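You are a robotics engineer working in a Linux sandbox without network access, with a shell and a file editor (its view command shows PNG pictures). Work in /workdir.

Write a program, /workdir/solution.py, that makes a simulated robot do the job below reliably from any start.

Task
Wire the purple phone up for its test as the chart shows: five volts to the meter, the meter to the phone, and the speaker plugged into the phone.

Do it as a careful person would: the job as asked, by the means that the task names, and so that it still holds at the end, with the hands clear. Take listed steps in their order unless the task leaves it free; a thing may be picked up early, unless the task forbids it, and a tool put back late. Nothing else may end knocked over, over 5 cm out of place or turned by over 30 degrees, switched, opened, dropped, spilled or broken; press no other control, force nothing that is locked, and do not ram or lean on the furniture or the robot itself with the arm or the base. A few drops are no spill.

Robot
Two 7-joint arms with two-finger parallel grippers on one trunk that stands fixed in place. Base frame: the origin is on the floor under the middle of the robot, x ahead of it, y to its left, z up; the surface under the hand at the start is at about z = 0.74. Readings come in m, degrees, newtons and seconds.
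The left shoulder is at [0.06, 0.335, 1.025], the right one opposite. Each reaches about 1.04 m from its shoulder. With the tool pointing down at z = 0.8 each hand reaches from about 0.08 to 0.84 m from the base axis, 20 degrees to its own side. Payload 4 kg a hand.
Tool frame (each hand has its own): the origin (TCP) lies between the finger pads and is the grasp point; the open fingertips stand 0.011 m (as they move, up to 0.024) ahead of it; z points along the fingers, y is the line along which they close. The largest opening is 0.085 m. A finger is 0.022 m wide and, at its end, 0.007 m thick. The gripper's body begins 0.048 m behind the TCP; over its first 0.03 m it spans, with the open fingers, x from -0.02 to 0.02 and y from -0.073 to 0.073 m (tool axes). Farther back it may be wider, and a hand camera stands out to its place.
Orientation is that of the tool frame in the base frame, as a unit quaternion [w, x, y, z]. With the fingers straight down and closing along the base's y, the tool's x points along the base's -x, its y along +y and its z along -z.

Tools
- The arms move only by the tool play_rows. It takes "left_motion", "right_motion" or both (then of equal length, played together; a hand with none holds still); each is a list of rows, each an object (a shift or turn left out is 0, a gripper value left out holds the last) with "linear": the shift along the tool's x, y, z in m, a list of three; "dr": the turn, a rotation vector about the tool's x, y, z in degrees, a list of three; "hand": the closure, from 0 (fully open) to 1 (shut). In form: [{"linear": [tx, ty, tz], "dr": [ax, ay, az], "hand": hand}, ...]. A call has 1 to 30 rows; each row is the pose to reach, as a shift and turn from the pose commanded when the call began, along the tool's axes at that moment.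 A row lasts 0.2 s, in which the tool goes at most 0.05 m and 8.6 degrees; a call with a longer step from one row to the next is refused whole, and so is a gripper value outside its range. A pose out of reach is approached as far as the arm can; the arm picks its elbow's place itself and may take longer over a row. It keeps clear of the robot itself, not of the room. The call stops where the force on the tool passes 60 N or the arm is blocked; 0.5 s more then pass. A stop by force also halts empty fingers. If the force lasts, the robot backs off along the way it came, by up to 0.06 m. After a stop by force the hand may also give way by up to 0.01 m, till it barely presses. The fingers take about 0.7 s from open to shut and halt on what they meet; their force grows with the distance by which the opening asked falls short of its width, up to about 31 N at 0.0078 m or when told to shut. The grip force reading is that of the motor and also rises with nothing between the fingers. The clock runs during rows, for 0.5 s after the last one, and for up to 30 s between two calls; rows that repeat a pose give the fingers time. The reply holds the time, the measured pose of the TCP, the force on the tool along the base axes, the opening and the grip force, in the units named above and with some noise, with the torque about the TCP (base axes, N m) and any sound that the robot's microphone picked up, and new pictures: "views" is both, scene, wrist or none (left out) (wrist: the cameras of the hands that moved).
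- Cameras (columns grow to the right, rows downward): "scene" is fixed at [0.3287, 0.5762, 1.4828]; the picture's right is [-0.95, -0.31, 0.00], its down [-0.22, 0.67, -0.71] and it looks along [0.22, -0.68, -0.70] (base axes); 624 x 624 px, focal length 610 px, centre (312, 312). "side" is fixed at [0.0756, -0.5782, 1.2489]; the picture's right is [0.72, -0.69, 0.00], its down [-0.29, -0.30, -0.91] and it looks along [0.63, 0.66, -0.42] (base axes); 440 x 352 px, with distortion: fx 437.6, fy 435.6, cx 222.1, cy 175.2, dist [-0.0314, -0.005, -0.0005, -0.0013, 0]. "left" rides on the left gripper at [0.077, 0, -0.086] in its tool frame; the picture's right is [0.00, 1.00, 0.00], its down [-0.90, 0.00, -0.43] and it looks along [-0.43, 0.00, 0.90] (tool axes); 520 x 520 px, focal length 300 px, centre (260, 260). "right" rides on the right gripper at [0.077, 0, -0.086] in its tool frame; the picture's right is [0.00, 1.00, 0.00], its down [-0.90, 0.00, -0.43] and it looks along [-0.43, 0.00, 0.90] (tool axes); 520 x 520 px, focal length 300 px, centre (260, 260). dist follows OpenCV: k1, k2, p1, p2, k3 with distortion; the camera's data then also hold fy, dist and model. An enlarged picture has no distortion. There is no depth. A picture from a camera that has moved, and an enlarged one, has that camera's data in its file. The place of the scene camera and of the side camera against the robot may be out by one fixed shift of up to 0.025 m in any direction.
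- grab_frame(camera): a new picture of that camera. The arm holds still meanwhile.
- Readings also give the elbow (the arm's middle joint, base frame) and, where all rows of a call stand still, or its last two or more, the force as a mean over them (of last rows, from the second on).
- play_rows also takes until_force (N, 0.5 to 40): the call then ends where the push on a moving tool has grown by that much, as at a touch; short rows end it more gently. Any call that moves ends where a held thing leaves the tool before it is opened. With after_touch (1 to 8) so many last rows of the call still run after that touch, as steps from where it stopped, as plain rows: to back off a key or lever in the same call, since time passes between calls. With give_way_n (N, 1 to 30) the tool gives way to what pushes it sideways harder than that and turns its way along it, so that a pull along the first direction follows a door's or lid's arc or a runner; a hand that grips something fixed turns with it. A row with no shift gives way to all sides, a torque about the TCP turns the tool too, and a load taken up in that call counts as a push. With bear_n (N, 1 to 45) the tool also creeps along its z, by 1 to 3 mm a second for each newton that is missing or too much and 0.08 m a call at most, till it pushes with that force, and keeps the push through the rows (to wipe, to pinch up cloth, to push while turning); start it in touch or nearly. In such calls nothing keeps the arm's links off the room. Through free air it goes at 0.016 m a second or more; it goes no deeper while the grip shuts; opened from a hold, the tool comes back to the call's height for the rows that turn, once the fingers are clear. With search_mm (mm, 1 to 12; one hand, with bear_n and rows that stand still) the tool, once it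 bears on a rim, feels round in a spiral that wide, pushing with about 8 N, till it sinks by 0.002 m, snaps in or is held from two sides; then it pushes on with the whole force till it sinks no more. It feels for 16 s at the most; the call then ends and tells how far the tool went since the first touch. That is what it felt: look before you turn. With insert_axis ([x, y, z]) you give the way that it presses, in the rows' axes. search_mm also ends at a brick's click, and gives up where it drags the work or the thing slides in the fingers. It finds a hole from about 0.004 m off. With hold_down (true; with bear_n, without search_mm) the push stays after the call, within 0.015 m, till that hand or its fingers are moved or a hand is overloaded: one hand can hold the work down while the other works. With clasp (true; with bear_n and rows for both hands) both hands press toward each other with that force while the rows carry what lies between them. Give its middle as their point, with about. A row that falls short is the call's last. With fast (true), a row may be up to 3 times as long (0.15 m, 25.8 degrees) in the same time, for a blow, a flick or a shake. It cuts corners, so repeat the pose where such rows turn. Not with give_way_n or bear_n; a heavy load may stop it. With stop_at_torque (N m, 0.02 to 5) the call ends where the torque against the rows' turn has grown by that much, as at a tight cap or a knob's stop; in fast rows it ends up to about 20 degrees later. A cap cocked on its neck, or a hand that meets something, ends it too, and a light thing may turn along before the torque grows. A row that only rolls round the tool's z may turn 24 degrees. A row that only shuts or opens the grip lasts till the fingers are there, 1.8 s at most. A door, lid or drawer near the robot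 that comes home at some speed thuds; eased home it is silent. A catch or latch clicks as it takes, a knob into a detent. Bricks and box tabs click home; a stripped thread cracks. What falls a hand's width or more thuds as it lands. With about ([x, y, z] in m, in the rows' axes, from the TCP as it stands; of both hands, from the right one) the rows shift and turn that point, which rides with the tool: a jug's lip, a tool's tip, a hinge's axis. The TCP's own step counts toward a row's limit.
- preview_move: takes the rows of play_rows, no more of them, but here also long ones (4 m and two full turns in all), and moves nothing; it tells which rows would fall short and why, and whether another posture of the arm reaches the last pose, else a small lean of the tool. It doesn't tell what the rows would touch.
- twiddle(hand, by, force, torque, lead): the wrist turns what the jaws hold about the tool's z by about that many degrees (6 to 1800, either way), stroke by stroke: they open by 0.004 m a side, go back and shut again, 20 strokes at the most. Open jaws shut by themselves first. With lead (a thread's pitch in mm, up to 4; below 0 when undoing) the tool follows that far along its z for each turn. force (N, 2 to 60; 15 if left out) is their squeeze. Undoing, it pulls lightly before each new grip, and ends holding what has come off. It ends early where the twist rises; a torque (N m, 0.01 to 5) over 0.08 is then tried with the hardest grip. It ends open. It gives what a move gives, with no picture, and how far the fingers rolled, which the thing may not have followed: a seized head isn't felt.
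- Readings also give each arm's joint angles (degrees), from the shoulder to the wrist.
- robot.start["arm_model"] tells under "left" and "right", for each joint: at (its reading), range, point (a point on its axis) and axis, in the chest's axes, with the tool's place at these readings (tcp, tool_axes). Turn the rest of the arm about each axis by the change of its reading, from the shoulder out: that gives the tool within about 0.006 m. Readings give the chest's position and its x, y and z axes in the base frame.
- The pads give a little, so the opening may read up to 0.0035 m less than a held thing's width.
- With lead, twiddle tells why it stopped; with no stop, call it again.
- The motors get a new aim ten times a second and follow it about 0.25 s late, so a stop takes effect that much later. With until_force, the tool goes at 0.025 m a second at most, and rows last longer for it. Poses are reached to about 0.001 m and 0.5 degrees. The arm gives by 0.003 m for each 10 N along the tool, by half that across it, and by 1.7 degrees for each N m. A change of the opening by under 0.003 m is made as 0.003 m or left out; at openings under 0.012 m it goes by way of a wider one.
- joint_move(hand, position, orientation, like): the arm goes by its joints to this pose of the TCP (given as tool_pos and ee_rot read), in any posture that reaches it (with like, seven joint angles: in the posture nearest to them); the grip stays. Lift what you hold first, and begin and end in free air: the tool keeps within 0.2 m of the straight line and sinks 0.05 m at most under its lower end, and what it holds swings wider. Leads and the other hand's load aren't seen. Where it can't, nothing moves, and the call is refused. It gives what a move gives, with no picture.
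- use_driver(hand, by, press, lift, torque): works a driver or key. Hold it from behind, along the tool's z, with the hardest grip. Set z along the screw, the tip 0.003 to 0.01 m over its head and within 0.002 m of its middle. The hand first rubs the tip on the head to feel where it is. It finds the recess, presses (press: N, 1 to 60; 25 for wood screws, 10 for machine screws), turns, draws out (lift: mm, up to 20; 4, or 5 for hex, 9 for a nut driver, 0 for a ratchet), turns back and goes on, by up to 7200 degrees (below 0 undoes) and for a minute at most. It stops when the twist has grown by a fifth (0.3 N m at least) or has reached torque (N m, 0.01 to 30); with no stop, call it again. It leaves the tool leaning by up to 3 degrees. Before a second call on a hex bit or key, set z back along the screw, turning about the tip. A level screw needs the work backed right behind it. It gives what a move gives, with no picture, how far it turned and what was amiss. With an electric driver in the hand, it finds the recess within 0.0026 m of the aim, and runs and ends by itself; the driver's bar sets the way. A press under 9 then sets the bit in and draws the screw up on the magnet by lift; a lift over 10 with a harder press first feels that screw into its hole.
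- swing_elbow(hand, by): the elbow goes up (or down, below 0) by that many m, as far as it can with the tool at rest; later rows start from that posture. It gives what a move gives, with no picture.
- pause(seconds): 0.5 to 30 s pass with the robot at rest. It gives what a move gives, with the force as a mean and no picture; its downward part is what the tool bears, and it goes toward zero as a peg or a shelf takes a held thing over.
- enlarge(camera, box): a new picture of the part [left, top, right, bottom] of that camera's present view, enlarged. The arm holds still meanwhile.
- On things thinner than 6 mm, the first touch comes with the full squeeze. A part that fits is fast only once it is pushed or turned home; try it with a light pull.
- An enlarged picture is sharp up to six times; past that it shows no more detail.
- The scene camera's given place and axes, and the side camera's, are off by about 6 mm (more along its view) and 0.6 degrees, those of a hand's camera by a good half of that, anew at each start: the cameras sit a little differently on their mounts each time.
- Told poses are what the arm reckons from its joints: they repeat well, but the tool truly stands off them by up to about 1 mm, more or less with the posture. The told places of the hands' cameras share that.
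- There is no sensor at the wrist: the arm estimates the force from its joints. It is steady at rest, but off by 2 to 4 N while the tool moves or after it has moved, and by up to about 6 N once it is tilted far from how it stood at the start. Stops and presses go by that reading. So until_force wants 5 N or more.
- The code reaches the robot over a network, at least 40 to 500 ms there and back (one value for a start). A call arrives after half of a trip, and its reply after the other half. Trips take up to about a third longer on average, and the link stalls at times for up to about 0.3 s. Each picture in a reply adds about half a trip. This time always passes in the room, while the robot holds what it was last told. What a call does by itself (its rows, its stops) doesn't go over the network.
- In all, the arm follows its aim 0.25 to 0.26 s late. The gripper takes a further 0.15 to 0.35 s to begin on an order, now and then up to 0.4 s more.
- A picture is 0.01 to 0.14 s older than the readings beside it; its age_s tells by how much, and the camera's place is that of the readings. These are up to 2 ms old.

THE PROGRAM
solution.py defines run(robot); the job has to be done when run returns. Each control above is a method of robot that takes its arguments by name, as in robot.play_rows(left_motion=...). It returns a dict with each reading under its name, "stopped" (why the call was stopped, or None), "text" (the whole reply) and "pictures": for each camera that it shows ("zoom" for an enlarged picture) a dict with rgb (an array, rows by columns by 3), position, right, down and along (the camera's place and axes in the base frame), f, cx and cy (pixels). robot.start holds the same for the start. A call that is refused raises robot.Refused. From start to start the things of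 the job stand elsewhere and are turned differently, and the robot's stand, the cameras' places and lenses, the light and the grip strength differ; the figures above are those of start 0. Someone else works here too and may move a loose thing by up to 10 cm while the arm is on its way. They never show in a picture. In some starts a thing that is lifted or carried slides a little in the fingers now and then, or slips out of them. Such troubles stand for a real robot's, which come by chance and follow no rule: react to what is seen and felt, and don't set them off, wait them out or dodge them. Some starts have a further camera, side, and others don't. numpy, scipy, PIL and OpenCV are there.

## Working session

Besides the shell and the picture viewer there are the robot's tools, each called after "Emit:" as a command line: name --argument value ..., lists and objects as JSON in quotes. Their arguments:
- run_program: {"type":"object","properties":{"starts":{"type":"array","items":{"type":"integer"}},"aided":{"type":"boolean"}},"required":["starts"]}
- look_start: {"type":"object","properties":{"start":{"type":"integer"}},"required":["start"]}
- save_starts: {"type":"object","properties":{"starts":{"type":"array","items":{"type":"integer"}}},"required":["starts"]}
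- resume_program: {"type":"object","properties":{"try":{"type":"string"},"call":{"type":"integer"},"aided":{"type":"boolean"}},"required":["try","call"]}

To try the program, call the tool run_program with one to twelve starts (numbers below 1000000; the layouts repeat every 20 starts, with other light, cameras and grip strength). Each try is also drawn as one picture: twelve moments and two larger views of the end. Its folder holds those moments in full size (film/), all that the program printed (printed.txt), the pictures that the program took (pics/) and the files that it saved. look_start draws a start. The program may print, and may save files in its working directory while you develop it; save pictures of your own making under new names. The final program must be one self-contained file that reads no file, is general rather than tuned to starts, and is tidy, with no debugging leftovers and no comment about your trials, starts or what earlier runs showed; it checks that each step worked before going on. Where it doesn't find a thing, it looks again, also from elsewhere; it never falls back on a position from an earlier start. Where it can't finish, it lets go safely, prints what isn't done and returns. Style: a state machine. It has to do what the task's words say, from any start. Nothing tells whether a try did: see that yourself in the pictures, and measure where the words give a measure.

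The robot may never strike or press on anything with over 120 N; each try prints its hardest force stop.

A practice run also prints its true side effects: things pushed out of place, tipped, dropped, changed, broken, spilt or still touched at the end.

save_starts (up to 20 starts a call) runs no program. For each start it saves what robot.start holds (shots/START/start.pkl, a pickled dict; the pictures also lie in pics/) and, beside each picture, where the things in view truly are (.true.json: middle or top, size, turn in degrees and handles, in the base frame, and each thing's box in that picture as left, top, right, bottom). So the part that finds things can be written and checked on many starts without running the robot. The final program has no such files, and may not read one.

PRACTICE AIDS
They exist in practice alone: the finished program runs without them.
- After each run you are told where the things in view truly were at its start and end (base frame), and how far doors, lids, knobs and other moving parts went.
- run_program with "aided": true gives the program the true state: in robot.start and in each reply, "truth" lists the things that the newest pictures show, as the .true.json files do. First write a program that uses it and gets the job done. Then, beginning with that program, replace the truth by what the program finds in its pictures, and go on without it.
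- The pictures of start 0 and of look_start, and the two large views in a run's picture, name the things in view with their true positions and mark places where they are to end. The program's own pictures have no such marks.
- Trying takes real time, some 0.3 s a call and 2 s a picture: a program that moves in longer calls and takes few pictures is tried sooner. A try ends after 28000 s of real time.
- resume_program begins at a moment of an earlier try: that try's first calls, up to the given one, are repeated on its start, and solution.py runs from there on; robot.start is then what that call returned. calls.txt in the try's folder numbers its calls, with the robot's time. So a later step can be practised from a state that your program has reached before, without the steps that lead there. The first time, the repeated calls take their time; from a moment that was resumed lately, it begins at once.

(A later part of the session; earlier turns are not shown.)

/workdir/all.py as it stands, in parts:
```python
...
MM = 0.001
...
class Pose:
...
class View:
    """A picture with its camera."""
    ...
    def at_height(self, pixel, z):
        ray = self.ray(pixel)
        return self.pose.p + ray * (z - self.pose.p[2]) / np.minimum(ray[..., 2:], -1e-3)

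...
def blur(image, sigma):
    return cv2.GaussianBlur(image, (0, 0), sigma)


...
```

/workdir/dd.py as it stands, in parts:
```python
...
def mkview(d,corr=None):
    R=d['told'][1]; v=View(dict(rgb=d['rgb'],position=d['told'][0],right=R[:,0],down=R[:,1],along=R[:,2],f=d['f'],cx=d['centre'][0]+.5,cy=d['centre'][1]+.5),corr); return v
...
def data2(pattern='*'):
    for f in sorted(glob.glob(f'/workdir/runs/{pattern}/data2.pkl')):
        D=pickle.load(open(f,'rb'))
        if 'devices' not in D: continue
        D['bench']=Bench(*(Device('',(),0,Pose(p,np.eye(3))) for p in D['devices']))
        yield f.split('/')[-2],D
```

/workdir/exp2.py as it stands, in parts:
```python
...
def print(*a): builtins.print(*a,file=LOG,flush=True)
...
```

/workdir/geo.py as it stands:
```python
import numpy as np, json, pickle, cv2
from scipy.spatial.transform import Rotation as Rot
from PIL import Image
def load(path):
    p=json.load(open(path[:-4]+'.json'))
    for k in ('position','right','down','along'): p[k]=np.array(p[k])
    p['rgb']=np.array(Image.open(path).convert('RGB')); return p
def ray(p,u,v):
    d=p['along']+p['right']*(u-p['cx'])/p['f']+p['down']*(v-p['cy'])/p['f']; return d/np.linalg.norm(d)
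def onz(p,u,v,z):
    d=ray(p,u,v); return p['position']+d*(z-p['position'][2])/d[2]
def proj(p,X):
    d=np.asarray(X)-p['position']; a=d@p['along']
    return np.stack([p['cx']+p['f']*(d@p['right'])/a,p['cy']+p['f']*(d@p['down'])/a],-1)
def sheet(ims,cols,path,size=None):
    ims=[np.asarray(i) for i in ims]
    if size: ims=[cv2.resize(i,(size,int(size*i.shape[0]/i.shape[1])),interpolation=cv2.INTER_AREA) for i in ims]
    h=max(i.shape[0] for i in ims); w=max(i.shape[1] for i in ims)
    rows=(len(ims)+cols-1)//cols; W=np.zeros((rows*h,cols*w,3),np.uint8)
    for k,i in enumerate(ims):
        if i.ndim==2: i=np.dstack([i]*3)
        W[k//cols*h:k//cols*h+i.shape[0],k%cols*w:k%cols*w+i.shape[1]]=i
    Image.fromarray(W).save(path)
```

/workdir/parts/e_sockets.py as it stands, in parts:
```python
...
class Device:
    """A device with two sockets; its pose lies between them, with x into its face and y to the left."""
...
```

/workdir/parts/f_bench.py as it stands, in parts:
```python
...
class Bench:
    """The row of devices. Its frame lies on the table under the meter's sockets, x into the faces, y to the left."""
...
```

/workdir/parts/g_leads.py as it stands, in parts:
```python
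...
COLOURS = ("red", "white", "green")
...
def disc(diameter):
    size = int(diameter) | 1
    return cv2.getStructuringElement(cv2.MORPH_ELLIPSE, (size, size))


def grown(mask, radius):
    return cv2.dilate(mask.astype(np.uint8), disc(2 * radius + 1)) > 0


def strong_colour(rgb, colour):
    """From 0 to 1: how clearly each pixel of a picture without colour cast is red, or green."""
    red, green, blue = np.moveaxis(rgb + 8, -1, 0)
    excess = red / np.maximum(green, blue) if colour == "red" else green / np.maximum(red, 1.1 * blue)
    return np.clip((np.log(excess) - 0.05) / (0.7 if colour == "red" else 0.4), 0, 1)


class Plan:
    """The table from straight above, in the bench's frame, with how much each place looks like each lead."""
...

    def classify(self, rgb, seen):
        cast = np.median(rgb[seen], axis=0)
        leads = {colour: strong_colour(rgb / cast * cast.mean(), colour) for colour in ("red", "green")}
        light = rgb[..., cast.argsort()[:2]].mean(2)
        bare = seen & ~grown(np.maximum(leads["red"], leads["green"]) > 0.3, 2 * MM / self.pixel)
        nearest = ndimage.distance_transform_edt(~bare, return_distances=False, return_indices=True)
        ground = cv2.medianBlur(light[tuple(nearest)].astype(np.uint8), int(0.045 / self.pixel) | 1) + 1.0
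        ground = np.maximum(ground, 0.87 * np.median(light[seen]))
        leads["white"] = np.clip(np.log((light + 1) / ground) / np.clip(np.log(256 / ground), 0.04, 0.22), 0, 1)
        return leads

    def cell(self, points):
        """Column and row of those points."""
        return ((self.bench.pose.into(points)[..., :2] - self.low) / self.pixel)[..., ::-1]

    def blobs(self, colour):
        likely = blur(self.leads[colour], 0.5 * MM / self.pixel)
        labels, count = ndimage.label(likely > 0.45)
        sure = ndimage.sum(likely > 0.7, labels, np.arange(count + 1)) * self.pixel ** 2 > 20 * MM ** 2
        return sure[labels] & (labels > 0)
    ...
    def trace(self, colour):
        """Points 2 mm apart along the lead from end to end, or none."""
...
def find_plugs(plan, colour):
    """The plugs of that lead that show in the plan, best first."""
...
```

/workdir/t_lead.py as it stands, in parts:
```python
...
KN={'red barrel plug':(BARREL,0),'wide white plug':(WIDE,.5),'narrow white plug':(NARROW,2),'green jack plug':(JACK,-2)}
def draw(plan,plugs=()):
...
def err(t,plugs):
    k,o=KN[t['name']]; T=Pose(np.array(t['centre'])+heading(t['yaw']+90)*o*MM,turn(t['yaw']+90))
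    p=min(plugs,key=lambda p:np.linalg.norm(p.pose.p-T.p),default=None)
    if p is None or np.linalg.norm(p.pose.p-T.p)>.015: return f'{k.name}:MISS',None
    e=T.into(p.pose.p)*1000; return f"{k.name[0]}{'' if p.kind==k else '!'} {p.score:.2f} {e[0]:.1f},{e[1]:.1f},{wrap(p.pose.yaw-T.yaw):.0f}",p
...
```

View /workdir/v/a.png

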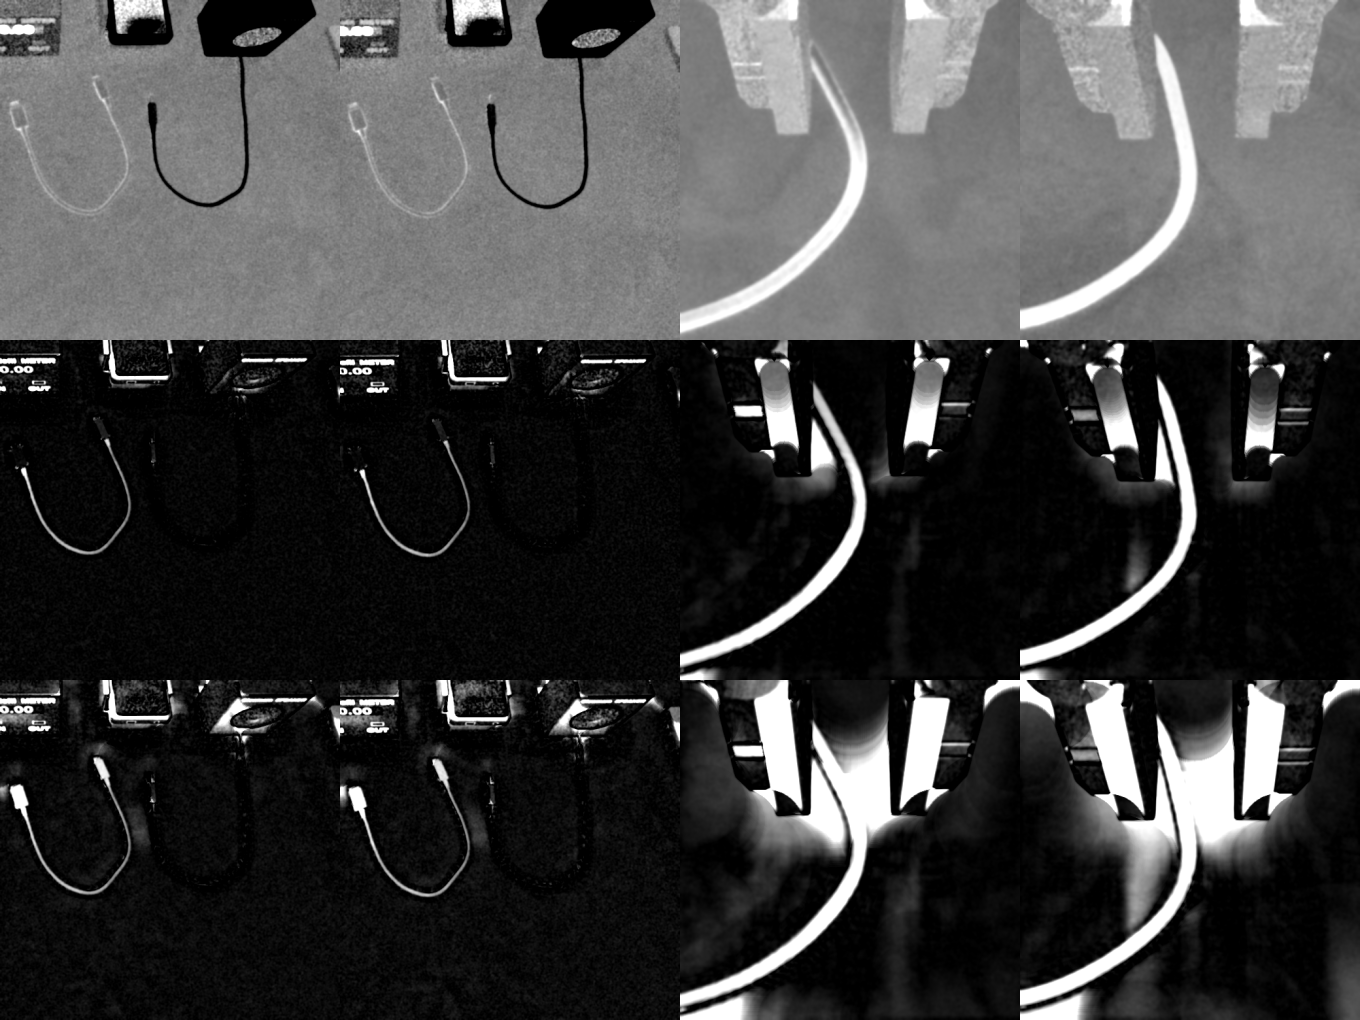

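```bash
cd /workdir && cat t_lead.py | head -40; python3 - <<'E'
import pickle,glob,json
D=pickle.load(open(sorted(glob.glob('/workdir/runs/011*/data2.pkl'))[0],'rb')); print(D.keys())
print(open('/workdir/runs/015_start65/pics/037_zoom.json').read()[:400])
E
```

```text
from dd import *
import time,sys
KN={'red barrel plug':(BARREL,0),'wide white plug':(WIDE,.5),'narrow white plug':(NARROW,2),'green jack plug':(JACK,-2)}
def draw(plan,plugs=()):
    im=np.dstack([plan.seen*50.]*3)
    for c,col in (('red',(255,0,0)),('green',(0,255,0)),('white',(255,255,255))):
        im+=plan.leads[c][...,None]*np.array(col)*(.4+.6*plan.masks[c][...,None])
    im=im.clip(0,255).astype('uint8')
    for p in plugs:
        w=p.kind.width/2; q=plan.cell(p.pose.out([[-.013,-w,0],[.013,-w,0],[.013+p.kind.tip,0,0],[.013,w,0],[-.013,w,0]]))
        cv2.polylines(im,[q.round().astype('int32')],True,(0,200,255),1)
    return np.ascontiguousarray(im[::-1,::-1])
def err(t,plugs):
    k,o=KN[t['name']]; T=Pose(np.array(t['centre'])+heading(t['yaw']+90)*o*MM,turn(t['yaw']+90))
    p=min(plugs,key=lambda p:np.linalg.norm(p.pose.p-T.p),default=None)
    if p is None or np.linalg.norm(p.pose.p-T.p)>.015: return f'{k.name}:MISS',None
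    e=T.into(p.pose.p)*1000; return f"{k.name[0]}{'' if p.kind==k else '!'} {p.score:.2f} {e[0]:.1f},{e[1]:.1f},{wrap(p.pose.yaw-T.yaw):.0f}",p
if __name__=='__main__':
  ims=[]
  for n,D in data2():
    for h in ('left','right'):
        t=time.time(); plan=Plan(D['bench'],[mkview(D[f'{h}_survey{k}']) for k in (0,1)],.7*MM); P=sum((find_plugs(plan,c) for c in COLOURS),[])
        E=[err(t,P) for t in D['truth'] if t['name'] in KN]
        print(n[9:],h[0],' | '.join(e[0] for e in E),'EXTRA',[(p.kind.name,round(p.score,2)) for p in P if not any(p is e[1] for e in E)],round(time.time()-t,1))
        if h=='left': ims.append(draw(plan,P))
  sheet(ims,4,'v/a.png',480)
dict_keys(['devices', 'right_survey0', 'right_survey1', 'truth', 'top_5', 'hover_5', 'top_7', 'hover_7', 'left_survey0', 'left_survey1', 'top_1', 'hover_1', 'top_2', 'hover_2', 'top_4', 'hover_4'])
{"position": [0.398, 0.0863, 1.1568], "right": [0.1166, 0.9932, 0.0016], "down": [0.8952, -0.1058, 0.433], "along": [0.4302, -0.0491, -0.9014], "f": 553.2, "cx": 442.6, "cy": 435.2, "age_s": 0.111}
```

```bash
cd /workdir && python3 - <<'E'
def sub(f,a,b,n=1):
    s=open(f).read(); assert a in s,(f,a); open(f,'w').write(s.replace(a,b,n))
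s=open('parts/g_leads.py').read()
i=s.index('    def classify(self'); j=s.index('    def cell(self')
s=s[:i]+'''    def classify(self, rgb, seen):
        """The white lead shows by being lighter than the table, warmer in tint, and a ridge between its shadows."""
        cast = np.median(rgb[seen], axis=0)
        leads = {colour: strong_colour(rgb / cast * cast.mean(), colour) for colour in ("red", "green")}
        light = rgb[..., cast.argsort()[:2]].mean(2) + 1.0
        bare = seen & ~grown(np.maximum(leads["red"], leads["green"]) > 0.3, 2 * MM / self.pixel)
        filled = light[tuple(ndimage.distance_transform_edt(~bare, return_distances=False, return_indices=True))]
        usual = np.median(light[seen])
        ground = np.maximum(cv2.medianBlur(filled.clip(0, 255).astype(np.uint8), int(0.045 / self.pixel) | 1), 0.87 * usual)
        scale = np.clip(np.log(256 / ground), 0.04, 0.22)
        lighter = np.log(light / ground) / scale
        red, green, blue = np.moveaxis(np.log((blur(rgb, 0.5 * MM / self.pixel) + 4) / (cast + 4)), -1, 0)
        warmer = (np.minimum(red - blue, 1.5 * (green - blue)) - 0.015) / 0.06
        ridge = cv2.morphologyEx(np.log(blur(filled, 0.7)), cv2.MORPH_TOPHAT, disc(8 * MM / self.pixel)) / scale
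        white = np.maximum(lighter, np.minimum(1.3 * ridge - 0.1, 3 * lighter)).clip(0) + warmer.clip(0) * (light > 0.8 * usual)
        leads["white"] = (white * (np.maximum(leads["red"], leads["green"]) < 0.1)).clip(0, 1).astype(np.float32)
        return leads

'''+s[j:]
open('parts/g_leads.py','w').write(s)
E
cat > t_white.py <<'E'
from t_lead import *
from geo import load
def raw(x):
    d=load(x); return View(d)
ims=[]
D=pickle.load(open('runs/015_start65/data3.pkl','rb')); B=Bench(*(Device('',(),0,Pose(p,np.eye(3))) for p in D[0]['bench']))
for a,b in (('036','037'),('049','050'),('055','056'),('067','068')):
    plan=Plan(B,[raw(f'runs/015_start65/pics/{n}_zoom.png') for n in (a,b)],.7*MM); P=sum((find_plugs(plan,c) for c in COLOURS),[])
    print([(p.kind.name,round(p.score,2)) for p in P],[len(plan.trace(c)) for c in COLOURS]); ims.append(draw(plan,P))
for n in ('041','060'):
    v=raw(f'runs/015_start65/pics/{n}_zoom.png'); plan=Plan(B,[v],.35*MM,v.at_height([260,260],.742),.002); ims.append(cv2.copyMakeBorder(draw(plan),0,200,0,550,0))
for n,D in data2():
    for h in ('left','right'):
        plan=Plan(D['bench'],[mkview(D[f'{h}_survey{k}']) for k in (0,1)],.7*MM); P=sum((find_plugs(plan,c) for c in COLOURS),[])
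        E=[err(t,P) for t in D['truth'] if t['name'] in KN and 'white' in t['name']]
        print(n[9:],h[0],' | '.join(e[0] for e in E),[(p.kind.name,round(p.score,2)) for p in P if p.kind.colour=='white' and not any(p is e[1] for e in E)],[len(plan.trace(c)) for c in COLOURS])
        if h=='left': ims.append(draw(plan,P))
ims=[cv2.resize(i,(360,214),interpolation=cv2.INTER_AREA) for i in ims]; ims+=[ims[0]*0]*(-len(ims)%4)
cv2.imwrite('v/a.png',np.vstack([np.hstack(ims[k:k+4]) for k in range(0,len(ims),4)])[...,::-1])
E
python3 t_white.py
```

```text
[('barrel', np.float64(0.88)), ('barrel', np.float64(0.78)), ('wide', np.float64(0.82)), ('narrow', np.float64(0.8)), ('jack', np.float64(0.78))] [157, 164, 170]
[('wide', np.float64(0.89)), ('narrow', np.float64(0.87)), ('jack', np.float64(0.78))] [0, 164, 171]
[('wide', np.float64(0.87)), ('narrow', np.float64(0.84)), ('jack', np.float64(0.8))] [0, 164, 171]
[('wide', np.float64(0.88)), ('narrow', np.float64(0.86)), ('jack', np.float64(0.81))] [0, 164, 171]
41 l w 0.76 -1.0,2.3,-1 | n 0.55 1.6,2.3,-1 [] [159, 167, 171]
41 r w 0.74 3.4,3.8,-1 | n 0.74 2.8,3.2,1 [] [158, 167, 171]
44 l w 0.93 0.3,1.7,1 | n 0.94 -0.1,1.3,-1 [] [158, 165, 166]
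44 r w 0.95 4.7,-0.7,-0 | n 0.96 3.6,-2.4,-1 [] [158, 167, 167]
42 l w 0.91 -2.3,-0.7,-0 | n 0.91 -3.1,-2.1,-0 [] [159, 167, 174]
42 r w 0.91 -0.8,1.1,0 | n 0.88 -1.5,-0.1,-1 [] [159, 166, 173]
43 l w 0.94 -0.2,0.4,0 | n 0.92 -0.5,-0.4,0 [] [159, 165, 172]
43 r w 0.95 0.6,1.6,1 | n 0.95 0.1,1.6,-1 [] [158, 164, 170]
46 l w 0.92 1.4,1.8,2 | n 0.77 0.3,1.5,-0 [] [160, 167, 173]
46 r w 0.88 0.3,0.7,1 | n 0.76 -1.7,0.4,-0 [] [161, 167, 173]
47 l w 0.91 0.6,-0.2,-0 | narrow:MISS [('narrow', np.float64(0.65))] [158, 160, 171]
47 r w 0.92 2.2,-1.9,-1 | n 0.63 2.9,-4.2,-3 [('wide', np.float64(0.53))] [159, 160, 170]
48 l w 0.89 -0.5,-1.8,1 | n 0.92 -1.0,-1.9,1 [] [159, 168, 173]
48 r w 0.88 1.2,1.3,1 | n 0.90 0.4,1.0,1 [] [160, 168, 171]
49 l w 0.87 0.1,0.6,1 | n 0.92 0.3,-0.4,0 [] [160, 167, 171]
49 r w 0.90 -0.3,0.8,-1 | n 0.95 -1.0,-0.2,0 [] [159, 167, 172]
50 l w 0.91 3.4,1.4,0 | n 0.90 2.4,0.3,0 [] [158, 166, 172]
50 r w 0.92 -0.7,-0.6,1 | n 0.92 -1.8,-0.4,-1 [] [156, 164, 172]
53 l w 0.89 -1.0,-0.0,-1 | n 0.94 -1.8,-0.9,-2 [] [159, 166, 172]
53 r w 0.92 -0.2,-0.1,-1 | n 0.95 0.3,-1.2,-1 [] [159, 166, 172]
55 l w 0.91 -2.2,3.3,0 | n 0.93 -1.7,3.7,-0 [] [160, 167, 171]
55 r w 0.91 2.8,-4.1,-0 | n 0.94 2.5,-1.8,-2 [] [155, 162, 167]
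56 l w 0.85 0.6,-2.4,0 | n 0.90 0.8,-4.4,0 [] [159, 169, 173]
56 r w 0.87 -1.6,-0.5,-1 | n 0.94 -1.7,-1.2,-0 [] [157, 167, 172]
57 l w 0.89 -0.5,-1.7,0 | n 0.92 -1.0,-2.4,-1 [] [159, 167, 173]
57 r w 0.90 -1.8,-2.3,1 | n 0.92 -1.8,-2.3,-1 [] [157, 165, 172]
58 l w 0.84 0.3,2.9,1 | n 0.93 -0.5,1.4,-0 [] [160, 169, 172]
58 r w 0.84 1.6,3.3,1 | n 0.81 1.8,2.0,-0 [] [159, 168, 171]
```

View /workdir/v/a.png

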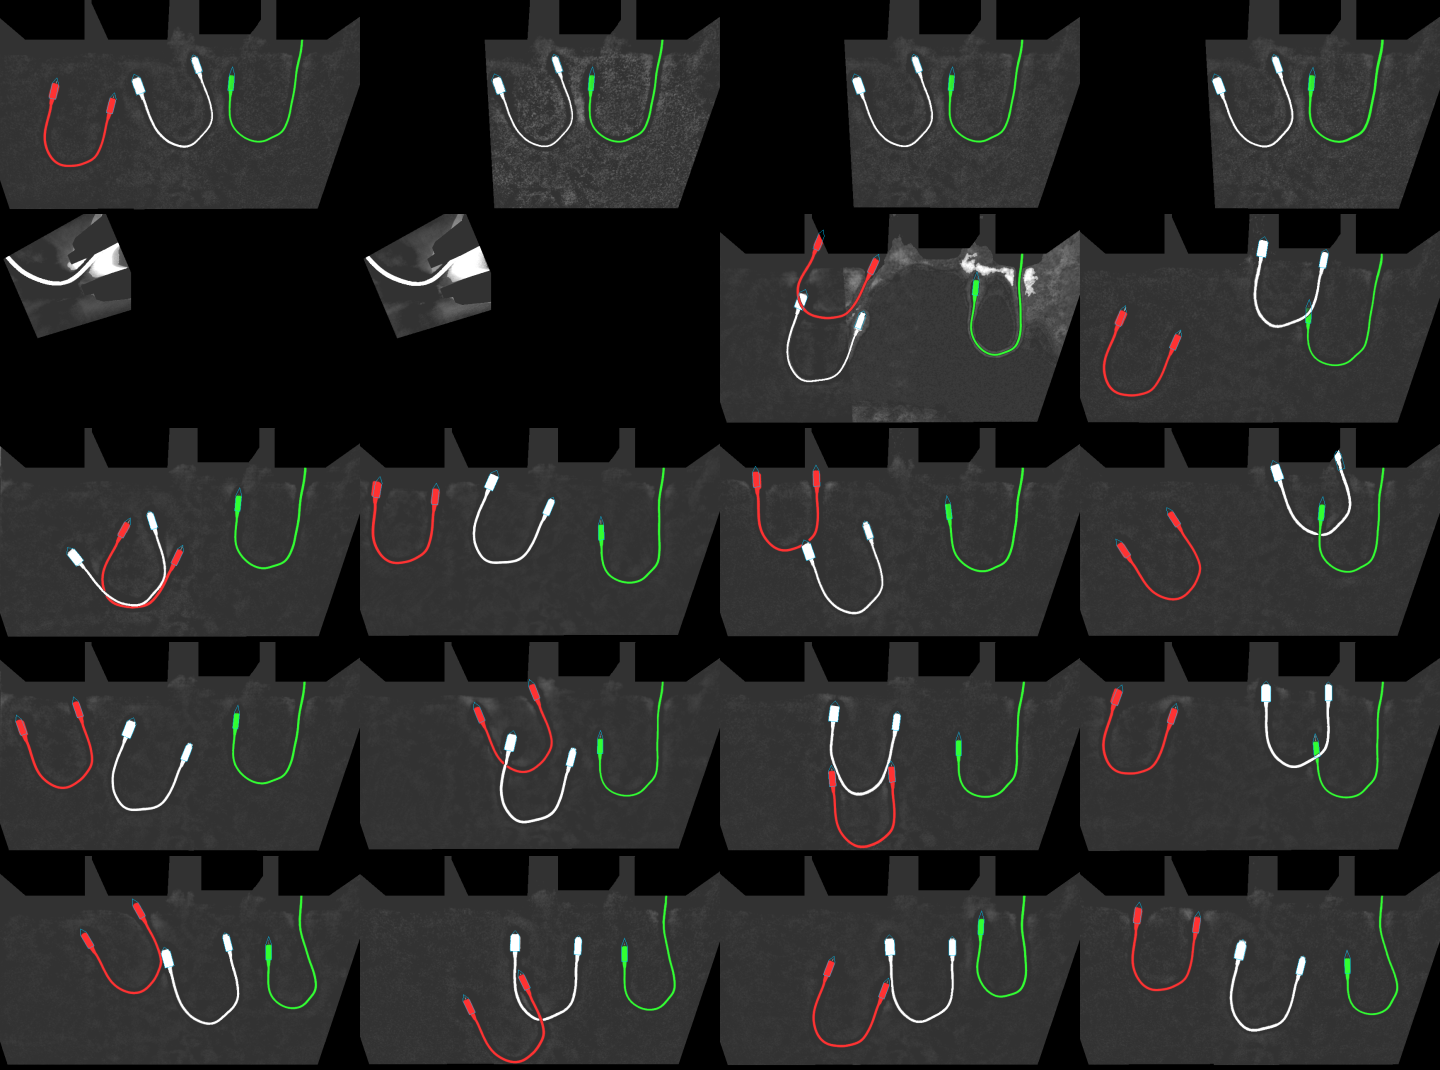

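```bash
cd /workdir && python3 - <<'E'
import pickle,sys
from geo import sheet
import numpy as np, cv2
D=pickle.load(open('/workdir/runs/015_start60/data3.pkl','rb'))
ims=[]
for d in D:
    if d['kind']=='barrel' or d['tag']=='pressed': continue
    i=np.ascontiguousarray(d['rgb'][::-1,::-1]); cv2.putText(i,d['tag'],(3,22),0,.8,(255,255,0),2); ims.append(i)
sheet(ims,4,'/workdir/v/a.png',370)
E
```

```text
(no output)
```

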